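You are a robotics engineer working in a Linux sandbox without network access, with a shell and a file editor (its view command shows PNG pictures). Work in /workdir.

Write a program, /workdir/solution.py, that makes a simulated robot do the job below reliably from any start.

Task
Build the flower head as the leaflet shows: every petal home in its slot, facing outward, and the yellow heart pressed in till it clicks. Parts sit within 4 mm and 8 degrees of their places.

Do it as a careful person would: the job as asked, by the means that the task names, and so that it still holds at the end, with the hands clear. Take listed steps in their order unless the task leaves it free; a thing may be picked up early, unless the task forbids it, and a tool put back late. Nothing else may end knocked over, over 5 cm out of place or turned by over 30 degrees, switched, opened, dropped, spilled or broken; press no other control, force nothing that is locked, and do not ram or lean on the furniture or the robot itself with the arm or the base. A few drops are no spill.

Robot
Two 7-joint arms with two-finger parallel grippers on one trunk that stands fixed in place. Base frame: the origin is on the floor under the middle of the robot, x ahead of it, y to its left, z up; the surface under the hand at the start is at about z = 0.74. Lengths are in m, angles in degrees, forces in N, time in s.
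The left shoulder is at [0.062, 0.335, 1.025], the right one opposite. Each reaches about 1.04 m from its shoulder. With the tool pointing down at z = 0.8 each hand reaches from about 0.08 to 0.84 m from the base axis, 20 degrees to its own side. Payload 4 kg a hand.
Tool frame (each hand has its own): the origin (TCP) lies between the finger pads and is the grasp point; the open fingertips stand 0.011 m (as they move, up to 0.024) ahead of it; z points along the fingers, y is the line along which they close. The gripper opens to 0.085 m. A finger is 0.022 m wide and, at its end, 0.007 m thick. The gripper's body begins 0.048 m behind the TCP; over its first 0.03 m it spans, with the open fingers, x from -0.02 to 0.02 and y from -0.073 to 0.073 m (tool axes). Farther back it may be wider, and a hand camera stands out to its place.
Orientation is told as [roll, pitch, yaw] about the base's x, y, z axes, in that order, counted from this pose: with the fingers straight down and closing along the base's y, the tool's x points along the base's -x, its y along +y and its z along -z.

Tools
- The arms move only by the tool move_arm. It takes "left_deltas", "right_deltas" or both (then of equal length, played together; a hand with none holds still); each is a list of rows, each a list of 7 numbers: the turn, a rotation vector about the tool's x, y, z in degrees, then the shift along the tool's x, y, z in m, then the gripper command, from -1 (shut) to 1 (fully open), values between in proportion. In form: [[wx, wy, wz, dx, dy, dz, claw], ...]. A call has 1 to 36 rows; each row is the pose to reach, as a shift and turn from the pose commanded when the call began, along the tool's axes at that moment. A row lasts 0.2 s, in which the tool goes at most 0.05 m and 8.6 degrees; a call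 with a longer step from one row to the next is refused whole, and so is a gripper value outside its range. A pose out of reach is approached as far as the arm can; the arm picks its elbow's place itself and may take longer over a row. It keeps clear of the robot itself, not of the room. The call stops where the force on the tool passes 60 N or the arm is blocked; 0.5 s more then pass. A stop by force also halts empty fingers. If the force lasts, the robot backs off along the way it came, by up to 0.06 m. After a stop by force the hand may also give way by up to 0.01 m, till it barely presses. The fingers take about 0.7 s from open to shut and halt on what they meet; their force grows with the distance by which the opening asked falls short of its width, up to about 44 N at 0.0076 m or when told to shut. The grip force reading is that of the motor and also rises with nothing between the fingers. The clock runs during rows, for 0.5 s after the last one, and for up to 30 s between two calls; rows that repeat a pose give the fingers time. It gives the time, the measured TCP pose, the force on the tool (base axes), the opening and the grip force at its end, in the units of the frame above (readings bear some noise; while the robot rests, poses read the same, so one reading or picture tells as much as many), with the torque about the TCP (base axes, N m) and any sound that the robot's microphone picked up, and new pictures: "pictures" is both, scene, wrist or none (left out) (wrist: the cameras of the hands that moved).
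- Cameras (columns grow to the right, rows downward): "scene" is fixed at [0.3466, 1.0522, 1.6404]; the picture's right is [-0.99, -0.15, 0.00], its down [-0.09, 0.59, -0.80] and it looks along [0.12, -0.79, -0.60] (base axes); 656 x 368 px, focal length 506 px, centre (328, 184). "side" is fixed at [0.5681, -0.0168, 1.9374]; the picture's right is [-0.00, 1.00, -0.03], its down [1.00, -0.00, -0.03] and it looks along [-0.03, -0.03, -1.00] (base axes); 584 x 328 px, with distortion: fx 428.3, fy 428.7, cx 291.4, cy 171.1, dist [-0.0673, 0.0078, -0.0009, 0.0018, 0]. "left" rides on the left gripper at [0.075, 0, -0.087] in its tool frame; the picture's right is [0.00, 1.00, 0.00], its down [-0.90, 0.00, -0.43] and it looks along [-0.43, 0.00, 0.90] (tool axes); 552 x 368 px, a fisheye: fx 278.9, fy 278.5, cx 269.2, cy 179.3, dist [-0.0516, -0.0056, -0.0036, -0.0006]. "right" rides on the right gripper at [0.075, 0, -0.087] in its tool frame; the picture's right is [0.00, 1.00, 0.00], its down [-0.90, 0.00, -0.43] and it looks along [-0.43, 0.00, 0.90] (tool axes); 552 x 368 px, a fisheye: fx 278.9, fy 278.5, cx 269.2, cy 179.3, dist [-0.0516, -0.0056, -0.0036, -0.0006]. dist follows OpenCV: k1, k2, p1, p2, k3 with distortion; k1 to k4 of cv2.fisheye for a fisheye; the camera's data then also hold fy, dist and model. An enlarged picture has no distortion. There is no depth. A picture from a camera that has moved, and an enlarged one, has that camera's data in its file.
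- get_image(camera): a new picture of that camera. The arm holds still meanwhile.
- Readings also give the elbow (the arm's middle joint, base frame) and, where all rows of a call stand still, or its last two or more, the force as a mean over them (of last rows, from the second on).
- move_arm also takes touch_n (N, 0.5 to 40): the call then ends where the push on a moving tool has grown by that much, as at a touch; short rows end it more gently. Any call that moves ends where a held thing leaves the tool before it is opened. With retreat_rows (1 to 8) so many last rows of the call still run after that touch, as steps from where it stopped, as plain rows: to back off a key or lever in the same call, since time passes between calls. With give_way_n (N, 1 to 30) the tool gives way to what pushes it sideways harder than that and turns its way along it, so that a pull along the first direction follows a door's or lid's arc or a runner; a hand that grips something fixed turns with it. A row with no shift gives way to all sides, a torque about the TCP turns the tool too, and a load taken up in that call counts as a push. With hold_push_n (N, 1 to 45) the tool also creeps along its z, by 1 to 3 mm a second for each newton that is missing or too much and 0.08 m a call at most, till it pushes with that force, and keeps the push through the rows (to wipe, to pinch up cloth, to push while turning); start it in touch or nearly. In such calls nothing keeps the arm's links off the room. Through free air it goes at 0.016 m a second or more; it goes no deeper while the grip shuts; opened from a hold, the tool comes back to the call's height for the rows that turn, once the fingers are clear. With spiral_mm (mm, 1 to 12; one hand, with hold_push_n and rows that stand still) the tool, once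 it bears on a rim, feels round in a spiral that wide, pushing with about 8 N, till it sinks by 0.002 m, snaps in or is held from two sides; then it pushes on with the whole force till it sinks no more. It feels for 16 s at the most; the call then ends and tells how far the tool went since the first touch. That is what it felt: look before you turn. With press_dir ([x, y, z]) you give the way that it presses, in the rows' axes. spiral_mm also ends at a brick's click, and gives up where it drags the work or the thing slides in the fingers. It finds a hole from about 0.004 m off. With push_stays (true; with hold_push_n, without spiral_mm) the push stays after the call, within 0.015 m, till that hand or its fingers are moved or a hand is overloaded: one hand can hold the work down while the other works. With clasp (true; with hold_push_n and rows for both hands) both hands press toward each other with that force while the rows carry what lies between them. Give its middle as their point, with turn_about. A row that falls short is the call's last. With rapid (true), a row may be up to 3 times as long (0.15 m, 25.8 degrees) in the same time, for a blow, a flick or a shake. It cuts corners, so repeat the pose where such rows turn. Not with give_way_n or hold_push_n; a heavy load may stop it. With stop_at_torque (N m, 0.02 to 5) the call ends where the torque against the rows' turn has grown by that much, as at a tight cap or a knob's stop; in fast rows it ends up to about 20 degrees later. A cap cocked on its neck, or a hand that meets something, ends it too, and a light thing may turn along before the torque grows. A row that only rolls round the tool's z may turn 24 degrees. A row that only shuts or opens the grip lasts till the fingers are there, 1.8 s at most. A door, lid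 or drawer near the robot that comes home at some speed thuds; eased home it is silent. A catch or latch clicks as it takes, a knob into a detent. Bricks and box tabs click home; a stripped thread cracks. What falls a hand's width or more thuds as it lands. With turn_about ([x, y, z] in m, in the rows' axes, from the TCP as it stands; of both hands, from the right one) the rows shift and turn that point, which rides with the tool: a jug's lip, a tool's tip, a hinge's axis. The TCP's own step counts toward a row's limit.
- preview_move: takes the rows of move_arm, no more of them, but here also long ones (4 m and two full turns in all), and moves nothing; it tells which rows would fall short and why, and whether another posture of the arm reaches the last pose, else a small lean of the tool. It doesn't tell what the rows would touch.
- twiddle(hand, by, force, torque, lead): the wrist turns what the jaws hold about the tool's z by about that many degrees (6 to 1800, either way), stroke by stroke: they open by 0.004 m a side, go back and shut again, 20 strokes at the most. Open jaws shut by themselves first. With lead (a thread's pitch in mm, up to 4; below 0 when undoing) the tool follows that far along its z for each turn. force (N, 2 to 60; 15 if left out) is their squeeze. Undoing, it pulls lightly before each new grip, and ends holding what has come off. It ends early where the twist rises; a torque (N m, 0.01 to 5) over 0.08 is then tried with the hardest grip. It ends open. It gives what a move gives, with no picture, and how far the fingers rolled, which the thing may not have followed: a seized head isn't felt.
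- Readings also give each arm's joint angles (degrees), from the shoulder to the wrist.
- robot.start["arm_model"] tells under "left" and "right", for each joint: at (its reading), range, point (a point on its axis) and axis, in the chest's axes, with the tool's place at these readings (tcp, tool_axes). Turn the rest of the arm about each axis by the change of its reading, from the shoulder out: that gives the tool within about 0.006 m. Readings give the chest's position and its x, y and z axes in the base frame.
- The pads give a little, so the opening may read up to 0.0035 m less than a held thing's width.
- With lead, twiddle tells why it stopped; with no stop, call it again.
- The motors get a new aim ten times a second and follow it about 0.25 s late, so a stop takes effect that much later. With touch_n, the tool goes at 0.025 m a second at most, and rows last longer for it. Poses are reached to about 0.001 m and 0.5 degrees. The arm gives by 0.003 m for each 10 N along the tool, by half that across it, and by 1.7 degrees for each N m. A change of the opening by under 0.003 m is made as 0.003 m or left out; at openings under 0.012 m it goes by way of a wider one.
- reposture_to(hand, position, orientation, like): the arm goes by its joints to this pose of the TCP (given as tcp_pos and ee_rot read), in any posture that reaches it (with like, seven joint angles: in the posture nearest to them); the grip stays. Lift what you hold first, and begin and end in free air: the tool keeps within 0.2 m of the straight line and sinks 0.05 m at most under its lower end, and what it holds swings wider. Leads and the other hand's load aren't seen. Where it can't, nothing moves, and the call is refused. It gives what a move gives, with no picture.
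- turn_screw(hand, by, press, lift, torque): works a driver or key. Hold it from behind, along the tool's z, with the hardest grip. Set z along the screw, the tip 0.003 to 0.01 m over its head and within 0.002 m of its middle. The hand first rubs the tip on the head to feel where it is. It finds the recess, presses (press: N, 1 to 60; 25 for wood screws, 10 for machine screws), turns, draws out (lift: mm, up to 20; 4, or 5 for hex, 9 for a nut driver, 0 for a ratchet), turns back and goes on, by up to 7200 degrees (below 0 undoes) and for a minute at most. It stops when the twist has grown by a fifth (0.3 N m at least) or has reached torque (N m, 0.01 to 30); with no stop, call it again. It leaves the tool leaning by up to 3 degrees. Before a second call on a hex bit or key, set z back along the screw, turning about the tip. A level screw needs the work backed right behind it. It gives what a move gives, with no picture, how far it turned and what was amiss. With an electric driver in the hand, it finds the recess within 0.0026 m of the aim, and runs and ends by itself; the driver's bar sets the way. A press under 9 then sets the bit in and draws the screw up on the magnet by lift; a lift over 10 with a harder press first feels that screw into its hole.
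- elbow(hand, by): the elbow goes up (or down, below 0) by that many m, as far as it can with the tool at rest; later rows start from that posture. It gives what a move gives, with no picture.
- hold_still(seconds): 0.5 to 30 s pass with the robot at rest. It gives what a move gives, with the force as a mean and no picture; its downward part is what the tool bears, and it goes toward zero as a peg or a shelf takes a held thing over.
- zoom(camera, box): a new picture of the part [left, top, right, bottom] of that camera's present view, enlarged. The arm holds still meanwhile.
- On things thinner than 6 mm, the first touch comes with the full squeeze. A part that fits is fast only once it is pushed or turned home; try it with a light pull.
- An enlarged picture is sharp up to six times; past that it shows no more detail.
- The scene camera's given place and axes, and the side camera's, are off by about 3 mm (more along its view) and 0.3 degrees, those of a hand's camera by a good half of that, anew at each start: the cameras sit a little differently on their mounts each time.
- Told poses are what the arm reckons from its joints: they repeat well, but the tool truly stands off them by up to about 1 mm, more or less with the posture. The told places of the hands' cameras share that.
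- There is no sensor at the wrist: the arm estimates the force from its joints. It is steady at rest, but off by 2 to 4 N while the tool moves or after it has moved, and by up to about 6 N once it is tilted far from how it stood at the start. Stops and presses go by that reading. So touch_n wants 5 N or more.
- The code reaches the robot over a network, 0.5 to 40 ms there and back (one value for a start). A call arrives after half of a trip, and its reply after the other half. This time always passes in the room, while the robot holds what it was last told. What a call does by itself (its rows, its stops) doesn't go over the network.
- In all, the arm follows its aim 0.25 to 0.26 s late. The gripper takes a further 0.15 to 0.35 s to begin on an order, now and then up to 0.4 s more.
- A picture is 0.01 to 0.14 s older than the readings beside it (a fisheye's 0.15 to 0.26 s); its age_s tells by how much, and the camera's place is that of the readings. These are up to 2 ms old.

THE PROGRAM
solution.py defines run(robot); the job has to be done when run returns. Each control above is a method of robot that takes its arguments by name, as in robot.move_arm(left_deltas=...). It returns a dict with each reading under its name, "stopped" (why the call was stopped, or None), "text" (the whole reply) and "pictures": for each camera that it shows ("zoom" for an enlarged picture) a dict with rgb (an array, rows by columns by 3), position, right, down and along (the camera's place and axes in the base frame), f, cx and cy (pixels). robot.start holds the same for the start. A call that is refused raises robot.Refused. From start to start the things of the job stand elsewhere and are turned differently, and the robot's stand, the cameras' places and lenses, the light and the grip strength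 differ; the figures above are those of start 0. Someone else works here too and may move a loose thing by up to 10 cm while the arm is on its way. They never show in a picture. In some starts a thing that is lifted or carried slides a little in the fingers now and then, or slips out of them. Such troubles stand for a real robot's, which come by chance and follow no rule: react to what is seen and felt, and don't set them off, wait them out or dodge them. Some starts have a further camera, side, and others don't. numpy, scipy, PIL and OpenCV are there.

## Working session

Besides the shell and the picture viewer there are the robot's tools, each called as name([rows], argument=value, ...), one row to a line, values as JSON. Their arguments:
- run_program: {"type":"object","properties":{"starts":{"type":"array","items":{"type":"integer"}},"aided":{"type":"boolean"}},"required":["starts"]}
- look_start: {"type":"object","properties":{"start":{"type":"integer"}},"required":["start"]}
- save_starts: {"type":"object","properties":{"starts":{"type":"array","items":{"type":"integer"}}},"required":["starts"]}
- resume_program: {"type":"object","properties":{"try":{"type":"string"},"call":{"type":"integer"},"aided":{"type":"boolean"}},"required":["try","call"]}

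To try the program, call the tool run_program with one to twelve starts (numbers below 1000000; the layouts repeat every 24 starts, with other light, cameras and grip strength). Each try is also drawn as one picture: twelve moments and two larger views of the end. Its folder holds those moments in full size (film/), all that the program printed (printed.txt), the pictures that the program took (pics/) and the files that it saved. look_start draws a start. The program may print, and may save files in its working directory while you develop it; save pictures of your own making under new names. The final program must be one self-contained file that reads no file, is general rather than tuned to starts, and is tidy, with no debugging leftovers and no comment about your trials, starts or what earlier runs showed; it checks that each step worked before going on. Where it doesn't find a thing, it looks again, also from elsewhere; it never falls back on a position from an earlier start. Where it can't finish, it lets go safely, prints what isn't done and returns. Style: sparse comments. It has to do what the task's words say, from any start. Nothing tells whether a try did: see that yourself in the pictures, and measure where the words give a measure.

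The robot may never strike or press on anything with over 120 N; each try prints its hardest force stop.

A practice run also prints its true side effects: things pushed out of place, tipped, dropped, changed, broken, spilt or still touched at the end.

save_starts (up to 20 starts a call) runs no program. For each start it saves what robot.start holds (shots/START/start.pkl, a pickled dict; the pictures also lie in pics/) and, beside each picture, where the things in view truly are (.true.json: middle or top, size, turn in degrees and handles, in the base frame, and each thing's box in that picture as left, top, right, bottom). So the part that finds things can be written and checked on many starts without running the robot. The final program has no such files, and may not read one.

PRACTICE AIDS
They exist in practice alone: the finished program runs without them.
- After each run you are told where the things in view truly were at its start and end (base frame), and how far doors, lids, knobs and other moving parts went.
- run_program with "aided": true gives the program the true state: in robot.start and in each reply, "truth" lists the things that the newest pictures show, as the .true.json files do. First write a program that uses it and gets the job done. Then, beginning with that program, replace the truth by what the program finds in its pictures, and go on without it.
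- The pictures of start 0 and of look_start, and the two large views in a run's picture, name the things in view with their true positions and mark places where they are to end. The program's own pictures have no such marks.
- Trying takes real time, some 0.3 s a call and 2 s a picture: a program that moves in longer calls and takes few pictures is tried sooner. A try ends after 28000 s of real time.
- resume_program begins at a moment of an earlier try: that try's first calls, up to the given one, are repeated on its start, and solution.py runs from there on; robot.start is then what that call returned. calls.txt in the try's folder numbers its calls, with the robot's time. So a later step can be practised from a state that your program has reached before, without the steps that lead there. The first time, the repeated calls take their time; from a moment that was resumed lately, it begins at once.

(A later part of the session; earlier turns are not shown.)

```bash
cd /workdir; cat src/d_arms.py src/e_plans.py
```

```text
# ---------------------------------------------------------------- arms

UPPER_ARM, FOREARM, HAND = 0.4208, 0.3143, 0.3095
JOINT_LOW = np.array([-175, -126, -175, 2, -175, -117, -175.0])
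JOINT_HIGH = np.array([175, 126, 175, 145, 175, 117, 175.0])
DOWN = turn("y", 180)
CAMERA = shift(0.075, 0, -0.087) @ turn("YZ", -25.42, 90)
PLANNING, RUNNING = 1.2, 0.5  # how much margin is asked of a posture
OPEN, FINGERTIP = 0.085, 0.0235
HAND_BALLS = np.array([[0, 0, -0.015, 0.05], [0, 0, -0.07, 0.075], [0.08, 0, -0.1, 0.03],
                       [0.012, 0, -0.15, 0.07], [0, 0, -0.21, 0.05], [0, 0, -0.26, 0.05]])
POSTS = np.array([[x, y, z, 0.05]
                  for x, y, top in ((0.06, 0.33, 1), (0.06, -0.33, 1), (-0.03, 0, 2))
                  for z in np.arange(0.72, top, 0.05)])


def zyz(axes):
    return np.degrees(np.c_[np.arctan2(axes[:, 1, 2], axes[:, 0, 2]),
                            np.arccos(np.clip(axes[:, 2, 2], -1, 1)),
                            np.arctan2(axes[:, 2, 1], -axes[:, 2, 0])])


def ball_gap(a, b):
    return (norm(a[:, None, :3] - b[:, :3], axis=2) - a[:, 3:] - b[:, 3]).min()


class Arm:
    """Kinematics and present state of one arm."""

    def __init__(self, name, start):
        self.name, self.side = name, 1 if name == "left" else -1
        self.shoulder = np.array([0.06, 0.33 * self.side, 1.025])
        self.signs = np.array([-self.side, 1, self.side, 1, self.side, 1, self.side])
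        self.lens, self.mount = start["pictures"][name], np.eye(4)
        self.gains = white_balance(self.lens["rgb"])
        self.read(start)
        self.aim, self.opening = self.tool, OPEN
        self.held = self.grip = None

    def read(self, reply):
        keys = "tcp_pos", "ee_rot", "joint angles", "grip_width", "gripper_force"
        position, angles, joints, self.width, self.squeeze = (
            reply[f"{self.name}_{key}"] for key in keys)
        self.tool = shift(*position) @ turn("xyz", *angles) @ DOWN
        self.joints = np.array(joints)

    def forward(self, joints):
        """The tool's pose, and balls (x, y, z, radius) round the links and the hand."""
        angles = joints * self.signs
        upper = turn("ZYZ", *angles[:3])
        fore = upper @ turn("y", angles[3])
        tool = fore @ turn("ZYZ", *angles[4:6], angles[6] + 180)
        elbow = self.shoulder + UPPER_ARM * upper[:3, 2]
        wrist = elbow + FOREARM * fore[:3, 2]
        tool[:3, 3] = wrist + HAND * tool[:3, 2]
        links = np.r_[np.linspace(self.shoulder, elbow, 8)[3:-1], np.linspace(elbow, wrist, 7)]
        return tool, np.r_[np.c_[links, np.full(len(links), 0.058)],
                           np.c_[apply(tool, HAND_BALLS[:, :3]), HAND_BALLS[:, 3]]]

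    def postures(self, tool, care):
        """Joint angles all round the elbow's circle, each with a cost; None out of reach."""
        wrist = tool[:3, 3] - HAND * tool[:3, 2]
        span = norm(wrist - self.shoulder)
        if not 0.26 < span < UPPER_ARM + FOREARM - 0.012 * care:
            return None
        axis = (wrist - self.shoulder) / span
        along = (span ** 2 + UPPER_ARM ** 2 - FOREARM ** 2) / (2 * span)
        up = unit(UP - axis * axis[2])
        swivel = np.radians(np.arange(-70, 71, 7))[:, None]
        upper = along * axis + np.sqrt(UPPER_ARM ** 2 - along ** 2) * (
            np.cos(swivel) * up + np.sin(swivel) * np.cross(up, axis))
        upper, fore = upper / UPPER_ARM, (span * axis - upper) / FOREARM
        hinge = unit(np.cross(upper, fore))
        first = zyz(np.stack([np.cross(hinge, upper), hinge, upper], 2))
        last = zyz(np.stack([np.cross(hinge, fore), hinge, fore], 1) @ tool[:3, :3] * [-1, -1, 1])
        bend = np.degrees(np.arccos((upper * fore).sum(1)))
        joints = np.concatenate([np.c_[shoulder, bend, last]
                                 for shoulder in (first, first * [1, -1, 1] + [180, 0, 180])])
        joints = (joints * self.signs + 180) % 360 - 180
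        margin = np.minimum(joints - JOINT_LOW, JOINT_HIGH - joints)
        cost = ((np.maximum(0, 22 - margin) ** 2).sum(1) / 150 + np.tile(swivel[:, 0], 2) ** 2 / 2
                + np.maximum(0, 18 - np.abs(joints[:, [1, 5]])).sum(1) / 12
                + (np.abs(joints[:, [0, 2, 4]] / 130) ** 4).sum(1) + 0.3 * (joints[:, 1] < 0)
                + np.maximum(0, span - 0.7) * 40)
        return joints, np.where(margin.min(1) < 6 * care, np.inf, cost)

    def nearest(self, tool, joints):
        """The posture for that pose that lies nearest to those joint angles."""
        options = self.postures(tool, RUNNING)
        if options is None or options[1].min() == np.inf:
            return None
        return options[0][np.argmin(options[1] + np.abs(options[0] - joints).max(1) / 10)]

    def body(self, joints):
        """Balls round the arm and what it holds."""
        tool, balls = self.forward(joints)
        if self.held is None:
            return balls
        middle = apply(tool @ inv(self.grip.settled), self.held.shape.middle)
        return np.r_[balls, [[*middle, 0.055]]]

    def reach(self, *tools, care=RUNNING):
        """Cost and joint angles of the posture at the first pose that serves all the poses."""
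        options = [self.postures(tool, care) for tool in tools]
        if any(option is None for option in options):
            return np.inf, None
        joints = options[0][0]
        costs = np.max([np.where(np.abs(q - joints).max(1) < 50 + 10 / care, c, np.inf)
                        for q, c in options], 0)
        costs += 4 * max(0, -self.side * tools[0][1, 3] - 0.12)
        trunk = np.r_[POSTS, [[*self.shoulder * [1, -1, 1], 0.09]]]
        for best in np.argsort(costs + np.abs(joints - self.joints)[:, :6].max(1) / 300)[:5:2]:
            if costs[best] < np.inf and all(
                    ball_gap(self.forward(q[best])[1], trunk) > 0.015 + 0.02 * care
                    for q, _ in options):
                return costs[best], joints[best]
        return np.inf, None


def gaps(tool, opening, cloud, offsets=np.zeros((1, 3)), enough=0.008):
    """The room between gripper and points, for each shift of the tool along its own axes."""
    centres, halves, axes = gripper_boxes(opening)
    low, high = offsets.min(0), offsets.max(0)
    local = (cloud - tool[:3, 3]) @ tool[:3, :3]
    local = local[((local > low - [0.06, 0.095, 0.36] - enough)
                   & (local < high + [0.105, 0.095, 0.025] + enough)).all(1)]
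    room = np.full(len(offsets), enough)
    for centre, half, frame in zip(centres, halves, axes) if len(local) else ():
        points, shifts = (local - centre) @ frame, offsets @ frame
        points = points[((points > shifts.min(0) - half - enough)
                         & (points < shifts.max(0) + half + enough)).all(1)]
        if len(points):
            outside = np.maximum.reduce([np.abs(points[:, k] - shifts[:, k:k + 1]) - half[k]
                                         for k in range(3)])
            room = np.minimum(room, outside.min(1))
    return room


def swept_gaps(tool, opening, cloud, offsets, way):
    """The least room along a way of further shifts."""
    return np.min([gaps(tool, opening, cloud, offsets + step) for step in way], 0)


def floor_gaps(world, tool, opening, offsets):
    corners = box_points(opening, 2).reshape(-1, 3)
    points = apply(tool, corners + offsets[:, None])
    return (points[..., 2] - world.floor(points)).min(1)


def tightness(room, least=1 * MM):
    lack = np.maximum(0, least + 3.5 * MM - room)
    return np.where(room < least, np.inf, (lack / (2.5 * MM)) ** 2)


def tilt(tool):
    return np.degrees(np.arccos(np.clip(-tool[2, 2], -1, 1)))


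def raised(tool, height):
    return moved(tool, height * UP)


def backed(tool, distance):
    return tool @ shift(z=-distance)


def facing(target, bearing, elevation, distance, off_axis, spin=0):
    """The tool pose whose camera sees the target from there, off_axis degrees below its axis."""
    line = shift(*target) @ turn("ZYZ", bearing, 90 - elevation, spin) @ shift(z=distance)
    return line @ turn("y", -off_axis) @ DOWN @ turn("z", 180) @ shift(*-CAMERA[:3, 3])


# ---------------------------------------------------------------- planning

HOVER, LOOK_BACK, CARRY_Z = 0.08, 0.055, 0.885
EASY_COST, GOOD_COST = 4, 7
DIRECT_LEANS = range(-10, 51, 10)
APPROACH = [np.array([0, 0, -back]) for back in (0, 0.008, 0.018, 0.03, 0.045)]
HOLDS = {  # width, its slack, half sizes of the face, depth of the grip (all mm), cost
    "block": (12.8, 3, (2, 9), 0, 0), "head": (42, 4, (0, 10), 6, 0),
    "tang": (5.5, 2.5, (4, 8), 0, 3), "blade": (3.5, 2.7, (6, 8), 6, 4), "tip": (0,)}
SKEWS = (((0, 0),), ((4, 0), (-4, 0), (8, 0), (-8, 0)),  # roll and twist of the tool, in tiers
         ((15, 0), (-15, 0), (28, 0), (-28, 0), (0, 20), (0, -20)))
TIPS = ((0, 0), *product((15, 30, 45, 52), (0, 180)), (60, 180),  # of a part that is let go
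        *product((45, 55, 65), (40, -40, 60, -60, 80, -80)))


@dataclass(eq=False)
class Grip:
    """A direction from which to take a part, with the shifts of the tool that suit it."""
    hold: str
    lean: float
    skew: float
    taken: np.ndarray  # the tool in the part's frame before the fingers shut
    settled: np.ndarray  # and once they have squared the part up
    offsets: np.ndarray
    costs: np.ndarray

    @property
    def width(self):
        return HOLDS[self.hold][0] * MM

    @property
    def release(self):
        return round(self.width + {"block": 0.0042, "blade": 0.02}.get(self.hold, 0.007), 4)

    @property
    def retreat(self):
        """How far the fingers back off; a blade that is let go first falls on one of them."""
        return 0.06 if self.hold == "blade" else 0.03

    def fixed(self, settled):
        return replace(self, settled=settled, offsets=np.zeros((1, 3)), costs=np.zeros(1))


@cache
def hold_frame(kind, hold):
    """The middle between the faces that the pads take; y runs across them."""
    if hold == "blade":
        inner, tip = table_of(BLADE_RIBS[kind])[-2:]
        x, _, z = tip - inner
        return shift(*tip) @ turn("YZ", np.degrees(np.arctan2(x, z)), 90) @ shift(z=-0.012)
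    height, quarter = {"block": (10, 0), "head": (32, 0), "tang": (-6, 90)}[hold]
    return shift(z=height * MM) @ turn("z", quarter)


def grip_frame(kind, hold, lean, spin, flip, roll, twist):
    return (hold_frame(kind, hold) @ turn("ZY", spin, -lean) @ DOWN @ turn("XZ", roll, twist + flip)
            @ shift(z=HOLDS[hold][3] * MM - FINGERTIP))


@cache
def make_grip(kind, hold, lean, spin, flip, roll, twist):
    width, _, (half_x, half_z), _, cost = HOLDS[hold]
    taken = grip_frame(kind, hold, lean, spin, flip, roll, twist)
    settled = grip_frame(kind, hold, lean, 0, flip, 0, 0)
    offsets = grid(np.arange(-9, 9.1, 1.5), [0], np.arange(-3, 7.6, 1.5)).reshape(-1, 3) * MM
    face = grid(np.linspace(-half_x, half_x, 3), [0], np.linspace(-half_z, half_z, 10))
    face = apply(hold_frame(kind, hold), face.reshape(-1, 3) * MM)
    cloud = SHAPES[kind].cloud if kind == HEART else np.r_[SHAPES[kind].cloud, SHAPES[kind].neck]
    x, y = cloud[:, 0] / MM, np.abs(cloud[:, 1]) / MM
    untouched = cloud[{"block": (x > 3.2) & (y > 5.5), "head": y < 0, "tang": x > 3.2,
                       "blade": norm(cloud - face.mean(0), axis=1) > 0.022}[hold]]
    local = apply(inv(settled), face) - offsets[:, None]
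    inside = np.minimum(0.011 - np.abs(local[..., 0]), FINGERTIP - local[..., 2])
    cover = np.clip(inside / (2.5 * MM), 0, 1).mean(1)
    room = np.minimum(gaps(settled, width * MM, untouched, offsets),
                      swept_gaps(taken, (width + 12) * MM, untouched, offsets, APPROACH))
    skew = abs(roll) + abs(twist)
    wanted = 0.5 if kind == SMALL else 0.62  # the inner ring has no room for a deep grip
    shallow = np.maximum(0, 4.5 - offsets[:, 2] / MM) * (abs(lean) > DIRECT_LEANS[-1])
    costs = (cost + skew / 6 + 0.5 * tightness(room, 0) + 6 * np.maximum(0, wanted - cover)
             + np.abs(offsets[:, 0]) * 20 * (1 + 5 * (hold in ("head", "blade"))) + shallow / 6)
    good = np.isfinite(costs) & (cover > (0.9 if hold == "blade" else 0.28))
    return Grip(hold, lean, skew, taken, settled, offsets[good], costs[good])


def grips_for(part, direct, skews):
    """The grips open to a part as it lies; direct ones also let it be seated at once."""
    erect = part.kind == HEART and abs(part.pose[2, 2]) >= ERECT
    holds = ["head" if part.kind == HEART else "block"]
    if not (direct or part.sunk or part.kind == HEART):
        holds += ["tang"] + ["blade"] * (skews is SKEWS[0])
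    leans = DIRECT_LEANS if direct else range(-180, 180, 15)
    spins = range(0, 360, 30) if erect else [0]
    flips = [0] if direct else [0, 180]
    for *key, skew in product(holds, leans, spins, flips, skews):
        if tilt(part.pose @ grip_frame(part.kind, *key, *skew)) < 66:
            grip = make_grip(part.kind, *key, *skew)
            if len(grip.offsets):
                yield grip


@cache
def tipped(kind, angle, way):
    """The step from a part's lying pose to one that is tipped about its lowest point."""
    lying, cloud = turn("y", LYING_PITCH[kind]), SHAPES[kind].cloud
    attitude = turn("ZYZ", way, -angle, -way) @ lying
    pivot = shift(*cloud[apply(attitude, cloud)[:, 2].argmin()])
    return pivot @ inv(lying) @ attitude @ inv(pivot)


@dataclass
class Taking:
    arm: Arm
    part: Thing
    grip: Grip
    opening: float
    costs: np.ndarray  # for each of the grip's offsets
    way_in: list  # shifts along the base's axes, from the hover down to the place to look from
    way_out: list
    direct: bool = True
    push: np.ndarray = None  # the fingers' way, where they only push the part

    @property
    def cost(self):
        return self.costs.min()

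    @property
    def offset(self):
        return shift(*self.grip.offsets[self.costs.argmin()])

    @property
    def tool(self):
        return self.part.pose @ self.grip.taken @ self.offset


def area(pose):
    return "area", *np.round(pose[:2, 3] / 0.06)


def slant(pose):
    return "slant", *np.round(pose[2, :3], 2)


def waypoints(corners):
    """Points along a way with these corners."""
    return np.linspace(corners[:-1], corners[1:], 8).reshape(-1, 3)


def contacts(tree, points, reach=0.0025):
    """The share of the points that touch the tree's."""
    return np.isfinite(tree.query(points, distance_upper_bound=reach)[0]).mean(-1)


def cheapest(*takings):
    return min((t for t in takings if t and t.cost < np.inf), key=lambda t: t.cost, default=None)


class Planner:
    """Chooses hand, grip and destination in a given world."""

    def __init__(self, world, arms, failures=(), bold=False):
        self.world, self.arms, self.failures, self.bold = world, arms, failures, bold
        self.fixed = world.fixed_cloud()
        self.flower = np.concatenate([t.cloud for t in (world.hub, *world.seated.values())])
        self.spots = {}

    def cloud(self, without):
        loose = [] if self.bold else [t.cloud for t in self.world.loose if t is not without]
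< truncated lines 341-364 >
...ARRY_Z - tool[2, 3] - corner[2]), corner,
                          back * LOOK_BACK]
                corner = free + back * detour
                way_out = [free, corner, corner + UP * max(0.02, CARRY_Z - tool[2, 3] - corner[2])]
                costs = {arm: arm.reach(moved(tool, way_in[0]), tool, moved(tool, way_out[2]),
                                        care=PLANNING)[0] for arm in self.arms}
                if min(costs.values()) == np.inf:
                    break
                inward, outward = waypoints(way_in), waypoints(way_out)
                if (gaps(tool, 0.06, cloud, inward @ tool[:3, :3]).min() < 0.006
                        or gaps(tool, grip.width, cloud, outward @ tool[:3, :3]).min() < 0.002):
                    continue
                caught, covered = (contacts(tree, body + outward[:, None]).max() for tree in trees)
                if caught <= 1.5 * contacts(trees[0], body):
                    opening, fit_costs = self.opening(grip, tool, cloud)
                    for arm, cost in costs.items():
                        cost += 2.5 * (covered > 0) + self.setbacks(arm, part, grip)
                        total = fit_costs + cost
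                        if total.min() < np.inf:
                            yield Taking(arm, part, grip, opening, total, way_in, way_out)
                    break

    def way_inland(self, taking):
        """The way out, bent so that the part isn't lifted high over the table's edge."""
        tool, (free, corner, top) = taking.tool, taking.way_out
        held = replace(taking.part, pose=tool @ inv(taking.grip.settled @ taking.offset))
        middle, cloud, ways = held.middle + corner, self.cloud(taking.part), []
        for rise, length in product((0.02, 0.035, 0.055, 0.08), (0.05, 0.09, 0.13)):
            low = corner + UP * min(rise, top[2] - corner[2])
            for step in circle(length, 0, 12):
                gain = self.world.brink(middle) - self.world.brink(middle + step)
                ways.append((gain - 0.3 * rise - 0.2 * length, [low, low + step, top + step]))
        tree = cKDTree(cloud)
        for merit, way in sorted(ways, key=lambda entry: -entry[0]):
            steps = waypoints(way)
            if (merit > 0.01
                    and not contacts(tree, held.cloud[::2] + steps[:, None], 0.012).any()
                    and gaps(tool, taking.grip.width, cloud, steps @ tool[:3, :3]).min() > 0.007
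                    and taking.arm.reach(moved(tool, taking.way_in[0]), tool,
                                         *(moved(tool, step) for step in way),
                                         care=PLANNING)[0] < np.inf):
                return [free, corner, *way]
        return taking.way_out

    def setbacks(self, arm, part, grip):
        return sum(1 + (failed.arm is arm) + (failed.grip is grip)
                   for failed in self.failures if failed.grip.hold == grip.hold
                   and norm(failed.part.middle - part.middle) < 0.03)

    def opening(self, grip, tool, cloud):
        """The opening with which to come in, and the cost for each of the grip's offsets."""
        shut = np.minimum(floor_gaps(self.world, tool, grip.width, grip.offsets),
                          gaps(tool, grip.width, cloud, grip.offsets))
        choices = []
        askew = grip.skew > 10 or grip.hold == "blade"
        for spare, cost in [(0.024, 0)] if askew else ((0.016, 0), (0.008, 0.7)):
            width = grip.width + spare
            room = np.minimum.reduce([shut, swept_gaps(tool, width, cloud, grip.offsets, APPROACH),
                                      floor_gaps(self.world, tool, width, grip.offsets)])
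            choices.append((width, tightness(room) + grip.costs + cost + (tilt(tool) / 55) ** 2))
        return min(choices, key=lambda choice: choice[1].min())

    def placing_costs(self, arm, grip, pose, cloud):
        """The cost of lowering the part to that pose, letting go and backing off."""
        tool = pose @ grip.settled
        cost, _ = arm.reach(raised(tool, HOVER), tool, raised(backed(tool, grip.retreat), 0.06),
                            care=RUNNING if arm.held else PLANNING)
        if cost == np.inf or tilt(tool) > (75 if arm.held else 66):
            return np.full(len(grip.offsets), np.inf)
        rises = np.outer((0.012, 0.03, 0.055, HOVER), tool[2, :3])
        backs = np.outer((0, 0.27, 0.6, 1), -grip.retreat * UP)
        room = np.minimum.reduce([
            swept_gaps(tool, grip.width, cloud, grip.offsets, rises),
            swept_gaps(tool, grip.release, cloud, grip.offsets, backs),
            floor_gaps(self.world, tool, grip.release, grip.offsets)])
        return cost + tightness(room, -MM if arm.held else MM) + (tilt(tool) / 35) ** 2

    def best_seat(self, arm, part, grip, costs):
        """Costs over the offsets, and the index and spin, of the seat that suits the grip best."""
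        cloud, best = self.cloud(part), (np.full(len(costs), np.inf), None, None)
        cloud = cloud[(norm(cloud - self.world.hub.middle, axis=1) < 0.5) & (cloud[:, 2] > 0.8)]
        spins = range(0, 360, 24) if part.kind == HEART else [0]
        options = []
        for index, spin in product(self.world.free_seats(part.kind), spins):
            pose = self.world.seat_pose(part.kind, index) @ turn("z", spin)
            tried = self.world.attempts[part.kind, index] / 2
            options.append((arm.reach(pose @ grip.settled)[0] + tried, tried, index, spin, pose))
        for cost, tried, index, spin, pose in sorted(options, key=lambda option: option[0])[:4]:
            if cost < np.inf:
                total = costs + tried + self.placing_costs(arm, grip, pose, cloud)
                if total.min() < best[0].min():
                    best = total, index, spin
        return best

    def direct_plan(self, part, tiers=2):
        def bound(taking):
            return taking.cost + (taking.grip.lean / 35) ** 2

        best = None
        for skews in SKEWS[:tiers]:
            for taking in sorted(self.takings(part, grips_for(part, True, skews)), key=bound):
                if best and bound(taking) > best.cost - 0.2:
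                    break
                taking.costs = self.best_seat(taking.arm, part, taking.grip, taking.costs)[0]
                best = cheapest(best, taking)
            if best and best.cost < EASY_COST:
                break
        return best

    def free_spots(self, part):
        """Places on the board where the part can lie, best those from which it can be seated."""
        if part in self.spots:
            return self.spots[part]
        world, shape = self.world, part.shape
        rest = shift(z=BOARD_Z) @ resting(part.kind, turn("y", LYING_PITCH[part.kind]))
        body = thin(apply(rest, shape.cloud) * [1, 1, 0], 0.008)
        handle = apply(rest, [[0, 0, 0.03 if part.kind == HEART else 0.008]]) * [1, 1, 0]
        others = [t.cloud for t in world.loose if t is not part]
        flat = cKDTree(thin(np.concatenate([self.fixed, *others]) * [1, 1, 0], 3 * MM))
        places = apply(world.board, grid(*(np.arange(0.03 - half, half - 0.02, 0.015)
                                           for half in BOARD_HALF), [0]).reshape(-1, 3))[:, :2]
        places = places[norm(places - world.hub.pose[:2, 3], axis=1) > 0.165]
        options = np.c_[np.repeat(places, 12, 0), np.tile(np.arange(12) * 30, len(places))]
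        room = flat.query(placed(options, handle))[0][:, 0] - 0.014
        options, room = options[room > 0.006], room[room > 0.006]
        room = np.minimum(room, flat.query(placed(options, body))[0].min(1))
        wrists = placed(options, np.array([[0.16, 0, 0]]))[:, 0]
        spans = np.min([norm((wrists - arm.shoulder)[:, :2], axis=1) for arm in self.arms], 0)
        from_hub = norm(placed(options, handle)[:, 0, :2] - world.hub.pose[:2, 3], axis=1)
        merit = (np.minimum(room, 0.016) * 120 - np.abs(spans - 0.42) * 5
                 - np.maximum(0, 0.2 - from_hub) * 30 + 3 * np.minimum(0, room - 0.003) / MM)
        later, found = self.later(part), []
        for _ in range(30):
            if sum(cost < 10 for cost, _ in found) >= 7 or not len(merit) or merit.max() < -8:
                break
            x, y, bearing = options[merit.argmax()]
            pose = shift(x, y) @ turn("z", bearing) @ rest
            plan = later.direct_plan(Thing(part.kind, pose), 1)
            found.append(((plan.cost if plan else 12) - merit.max() + 2, pose))
            merit[(norm(options[:, :2] - [x, y], axis=1) < 0.06)
                  & (np.cos(np.radians(options[:, 2] - bearing)) > 0.6)] = -np.inf
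        self.spots[part] = sorted(found, key=lambda spot: spot[0])[:12]
        return self.spots[part]

    def best_spot(self, arm, part, grip, costs):
        """Costs over the offsets, the pose to let go in and the pose in which it will lie."""
        cloud, best = self.cloud(part), (np.full(len(costs), np.inf), None, None)
        for (angle, way), (spot_cost, rest) in product(TIPS, self.free_spots(part)):
            pose = rest @ tipped(part.kind, angle, way)
            lean = tilt(pose @ grip.settled)
            rolls = grip.hold == "blade" and way % 180 > 0  # over, while its tip lies on a finger
            extra = (spot_cost + angle / 15 + (max(0, angle - 45) / 8) ** 2 + 4 * rolls
                     + self.world.attempts[area(rest)] + self.world.attempts[slant(pose)])
            if lean > 75 or costs.min() + extra + (lean / 35) ** 2 >= best[0].min():
                continue
            drop = BOARD_Z + MM - apply(pose, part.shape.cloud)[:, 2].min()
            floor = floor_gaps(self.world, pose @ grip.settled, grip.release, grip.offsets)
            pose = raised(pose, np.clip(4 * MM - floor[costs.argmin()], drop, drop + 0.015))
            total = costs + extra + self.placing_costs(arm, grip, pose, cloud)
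            if total.min() < best[0].min():
                best = total, pose, rest
        return best

    def staging_plan(self, part):
        def bound(taking):
            lying = turn("y", LYING_PITCH[part.kind]) @ taking.grip.settled
            return taking.cost + max(0, tilt(lying) - 30) / 15

        best = None
        for skews in SKEWS[:3 - part.sunk]:
            takings = sorted(self.takings(part, grips_for(part, False, skews)), key=bound)
            for n, taking in enumerate(takings[:60]):
                if best and (n > 3 and best.cost < 10 or taking.cost > best.cost - 2):
                    break
                taking.costs = self.best_spot(taking.arm, part, taking.grip, taking.costs)[0]
                taking.direct = False
                best = cheapest(best, taking)
            if best and best.cost < 2 * GOOD_COST:
                break
        return best

    def shifts(self, part, cloud):
        """Shifts that are open to a lying part, each with a cost that is low if it can be taken."""
        world, body, ways = self.world, thin(part.cloud, 4 * MM), []
        trees = cKDTree(cloud), cKDTree(self.flower)
        handy = world.hub.middle[:2] + [[0, 0.27], [0, -0.27]]
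        for way in np.r_[circle(0.02, 0, 12), circle(0.05, 0, 12)]:
            swept = body + np.linspace(0, way, 8)[:, None]
            rubs, pushes = (contacts(tree, swept) for tree in trees)
            off_board = world.off_board(swept).max(1)
            if pushes.max() <= pushes[0] and off_board[-1] < max(off_board[0], 0) + 0.005:
                distance = norm((part.middle + way)[:2] - handy, axis=1).min()
                ways.append((200 * rubs[1:].mean() + 100 * distance, way))
        alone = Planner(world, self.arms, bold=True)
        for cost, way in sorted(ways, key=lambda entry: entry[0])[:10]:
            there = replace(part, pose=moved(part.pose, way))
            taking = cheapest(*alone.takings(there, grips_for(there, False, SKEWS[0])))
            yield cost + (taking.cost if taking else 20), way

    def stances(self, part, way):
        """Places for the shut fingertips behind the part, as grips."""
        outward, bearing = (np.degrees(np.arctan2(y, x))
                            for x, y, _ in (part.middle - self.world.hub.middle, way))
        for share, lean, spin in product((0.6, 0, 1), (0, 25, 50), (0, 180)):
            spot = apply(part.pose, share * part.shape.middle)
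            tool = (shift(*spot) @ turn("ZYZ", outward, lean, bearing - outward + spin) @ DOWN
                    @ shift(z=-FINGERTIP))
            backs = np.outer(np.arange(-0.02, 0.09, 0.002), -unit(way)) @ tool[:3, :3]
            tool = raised(tool, 3 * MM - floor_gaps(self.world, tool, 0, backs).min())
            clear = swept_gaps(tool, 0, part.cloud, backs[10:], APPROACH) > 4 * MM
            if clear.any() and not clear[0]:
                taken = inv(part.pose) @ tool @ shift(*backs[10 + clear.argmax()])
                costs = np.array([abs(share - 0.6) * 8])
                yield Grip("tip", 0, 0, taken, taken, np.zeros((1, 3)), costs)

    def pushing_plan(self, part):
        """Pushes a part that no grip suits to a better place."""
        if part.sunk or self.world.attempts["pushes"] > 14:
            return None
        cloud, plans = self.cloud(part), []
        for cost, way in self.shifts(part, cloud):
            push = way + 0.006 * unit(way)
            for taking in self.takings(part, self.stances(part, way)):
                tool = taking.tool
                if (gaps(tool, 0, cloud, np.linspace(0, push, 8) @ tool[:3, :3]).min() > 2 * MM
                        and taking.arm.reach(tool, raised(moved(tool, push), 0.03))[0] < np.inf):
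                    plans.append(replace(taking, costs=taking.costs + cost, push=push))
        return cheapest(*plans)

    def clearing_plan(self):
        """Moves a later part away from where the flower's spread would shut it in."""
        for part in self.world.loose:
            reach = norm(part.cloud[:, :2] - self.world.hub.pose[:2, 3], axis=1).min()
            if part.kind > LARGE and not part.cleared and reach < 0.19:
                plan = self.later(part).direct_plan(part)
                part.cleared = bool(plan) and plan.cost < GOOD_COST
                plan = not part.cleared and (self.staging_plan(part) or self.pushing_plan(part))
                if plan:
                    return plan
        return None

    def next_plan(self, kind):
        if kind == LARGE and (plan := self.clearing_plan()):
            return plan
        parts = sorted((t for t in self.world.loose if t.kind == kind), key=lambda t: t.sunk)
        best = None
        for part in parts:
            best = cheapest(best, self.direct_plan(part))
            if best and best.cost < EASY_COST:
                break
        if best and best.cost < GOOD_COST:
            return best
        return (cheapest(best, *map(self.staging_plan, parts))
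                or cheapest(*map(self.pushing_plan, parts)))
```

```bash
cd /workdir; cat src/f_rig.py
```

```text
# ---------------------------------------------------------------- moving and looking

TRAVEL_LEVELS = (0.93, 1.0, 1.06, 1.12)


class Setback(Exception):
    """A step didn't go as planned, so the table has to be looked at anew."""


class NoWay(Setback):
    """A hand can't get where it should; nothing on the table has changed."""


def upright(x, y, z, lean=0, bearing=0):
    """A tool pose with the camera on the far side and the fingers leaning forward."""
    return shift(x, y, z) @ turn("ZYZ", bearing, -lean, 180) @ DOWN


def at_least(tool, level):
    return raised(tool, max(0, level - tool[2, 3]))


def routes(arm, goal, then):
    """Lists of poses with postures: straight up, across by the joints, to above the goal."""
    home = np.array([0.4, 0.27 * arm.side, 0])
    for pull, level in product((0, 0.3, 1), TRAVEL_LEVELS):
        heights = (*np.arange(level, 0.88, -0.02), 0)
        ups = ((pose := at_least(arm.aim, z), arm.nearest(pose, arm.joints)) for z in heights)
        overs = ((pose := at_least(goal, z), arm.reach(pose, goal, *then)[1]) for z in heights)
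        route = [next((stop for stop in stops if stop[1] is not None), None)
                 for stops in (ups, overs)]
        if route[0] is None or apart(route[0][0], arm.aim)[0] < 5 * MM:
            route[0] = arm.aim, arm.joints
        if route[1] is None:
            return
        for n, (pose, joints) in enumerate(route[:] if pull else (), 1):
            via = at_least(moved(pose, (home - pose[:3, 3]) * [pull, pull, 0]), level + 0.03)
            route.insert(n, (via, arm.nearest(via, joints)))
        yield [stop for stop in route if stop[1] is not None]


class Rig:
    """The robot's moves and pictures, with the state of its arms kept up to date."""

    def __init__(self, robot):
        self.robot, self.world = robot, World()
        self.arms = [Arm(name, robot.start) for name in ("left", "right")]
        self.clicked = False

    def partner(self, arm):
        return self.arms[arm is self.arms[0]]

    def read(self, arm, reply, aim):
        self.clicked |= any(sound in str(reply.get("heard")) for sound in ("snap", "click"))
        for each in self.arms:
            each.read(reply)
        stopped = reply["stopped"] or ("out of reach" if "out of reach" in reply["text"] else None)
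        arm.aim = arm.tool if stopped else aim
        if arm.held and arm.opening == 0 and arm.width < 0.3 * arm.grip.width:
            arm.held = None
            raise Setback("a part slipped out of the fingers")
        return stopped

    def move(self, arm, *goals, step=0.04, rest=0, **options):
        """Goes straight from goal to goal; tells why it was stopped, if it was."""
        poses = []
        for start, goal in zip((arm.aim, *goals), goals):
            delta = difference(start, goal)
            count = int(max(norm(delta[:3]) / step, np.degrees(norm(delta[3:])) / 7) + 1)
            poses += [moved(start, *np.split(delta * (n + 1) / count, 2)) for n in range(count)]
        poses += poses[-1:] * rest
        for first in range(0, len(poses), 24):
            chunk = poses[first:first + 24]
            deltas = [difference(np.eye(4), inv(arm.aim) @ pose) for pose in chunk]
            rows = [[*np.degrees(d[3:]).tolist(), *d[:3].tolist(), 2 * arm.opening / OPEN - 1]
                    for d in deltas]
            reply = self.robot.move_arm(**{f"{arm.name}_deltas": rows}, **options)
            if stopped := self.read(arm, reply, chunk[-1]):
                return stopped
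        return None

    def glide(self, arm, *goals, **options):
        """A move through free air, which has to arrive."""
        stopped = self.move(arm, *goals, **options)
        distance, angle = apart(arm.tool, goals[-1])
        if stopped or distance > 6 * MM or angle > 4:
            raise Setback(f"the {arm.name} hand didn't arrive: {stopped or 'it fell short'}")

    def fingers(self, arm, opening):
        """Opens or shuts the fingers, and waits till they are there or bear on something."""
        arm.opening = float(opening)
        for _ in range(3):
            self.move(arm, arm.aim)
            if abs(arm.width - opening) < 1.5 * MM or (arm.width > opening and arm.squeeze > 10):
                return

    def trim(self, arm, goal):
        """A short move that also takes out what the arm has fallen short of its aim."""
        arm.aim = arm.tool
        self.glide(arm, goal, step=0.01)

    def view(self, arm, picture):
        partner = self.partner(arm)
        links = partner.forward(partner.joints)[1][:-len(HAND_BALLS), :3]
        grippers = [(each.tool, round(each.width, 3)) for each in self.arms]
        return View(picture, arm.mount, arm.gains, grippers, links)

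    def look(self, arm, points=None):
        """A picture from that hand's camera, enlarged round the points if any are given."""
        if points is None:
            picture = self.robot.get_image(camera=arm.name)["pictures"][arm.name]
        else:
            axes = dict(zip(("right", "down", "along", "position"), (arm.tool @ CAMERA)[:3].T))
            lens = View({**arm.lens, **axes}, arm.mount, arm.gains)
            pixels, limits = lens.project(points), np.array(lens.size[::-1])
            size = np.clip(np.ptp(pixels, axis=0).max() + 24, 92, limits.min())
            corner = np.clip((pixels.min(0) + pixels.max(0) - size) / 2, 0, limits - size)
            box = np.r_[corner, corner + size].tolist()
            picture = self.robot.zoom(camera=arm.name, box=box)["pictures"]["zoom"]
        return self.view(arm, picture)

    def obstacles(self):
        clouds = [self.world.fixed_cloud(), *(thing.cloud for thing in self.world.things)]
        return cKDTree(thin(np.concatenate(clouds), 0.008))

    def travel(self, arm, goal, *then, patient=True, opening=None):
        """Brings the tool to the goal in a posture that also suits the poses after it."""
        partner, obstacles = self.partner(arm), self.obstacles()
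        for attempt in range(1 + patient):
            if attempt:
                self.park(partner)
            avoid = partner.body(partner.joints)
            for route in routes(arm, goal, then):
                postures = np.array([joints for _, joints in route])
                ahead = [arm.nearest(pose, postures[-1]) for pose in (goal, *then)]
                postures = np.r_[postures, ahead[:1]]
                way = np.array([arm.body(q) for a, b in zip(postures, postures[1:])
                                for q in np.linspace(a, b, int(np.abs(b - a).max() / 4) + 2)])
                room = obstacles.query(way[..., :3])[0] - way[..., 3]
                needed = np.clip(room[[0, -1 if then else 0]].min(0) - 0.003, -0.01, 0.012)
                needed = np.minimum(needed, np.maximum.accumulate(room) - 0.003)
                if ball_gap(np.concatenate([*way, *map(arm.body, ahead)]), avoid) < 0.025:
                    if patient and not attempt:
                        break
                elif (room > needed).all() and self.follow(arm, route):
                    if opening and not arm.held and opening != arm.opening:
                        self.fingers(arm, opening)
                    return self.glide(arm, goal, rest=1)
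        raise NoWay(f"no way for the {arm.name} hand")

    def follow(self, arm, route):
        """False where the arm doesn't take the postures that the route was checked for."""
        (lifted, posture), *stops = route
        if lifted is not arm.aim:
            self.glide(arm, lifted)
        return (np.abs(arm.joints - posture).max() < 60
                and all(self.swing(arm, pose, joints) for pose, joints in stops))

    def swing(self, arm, pose, joints, splits=3):
        """Goes to that posture by the joints, in shorter legs where the way bends or is refused."""
        postures = np.linspace(arm.joints, joints, 5)
        way = np.array([arm.forward(posture)[0] for posture in postures])
        bend = way[:, :3, 3] - np.linspace(way[0, :3, 3], way[-1, :3, 3], 5)
        if not splits or (norm(bend, axis=1).max() < 0.15 and bend[:, 2].min() > -0.04):
            angles = Rotation.from_matrix((pose @ DOWN)[:3, :3]).as_euler("xyz", degrees=True)
            with suppress(self.robot.Refused):
                reply = self.robot.reposture_to(hand=arm.name, position=pose[:3, 3].tolist(),
                                                orientation=angles.tolist(), like=joints.tolist())
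                if stopped := self.read(arm, reply, pose):
                    raise Setback(f"the {arm.name} hand was stopped: {stopped}")
                return True
        return (splits > 0 and self.swing(arm, way[2], postures[2], splits - 1)
                and self.swing(arm, pose, joints, splits - 1))

    def park(self, arm):
        place = upright(0.25, 0.56 * arm.side, 1.08, 0, 40 * arm.side)
        if apart(arm.aim, place)[0] > 0.01:
            self.travel(arm, place, patient=False)
```

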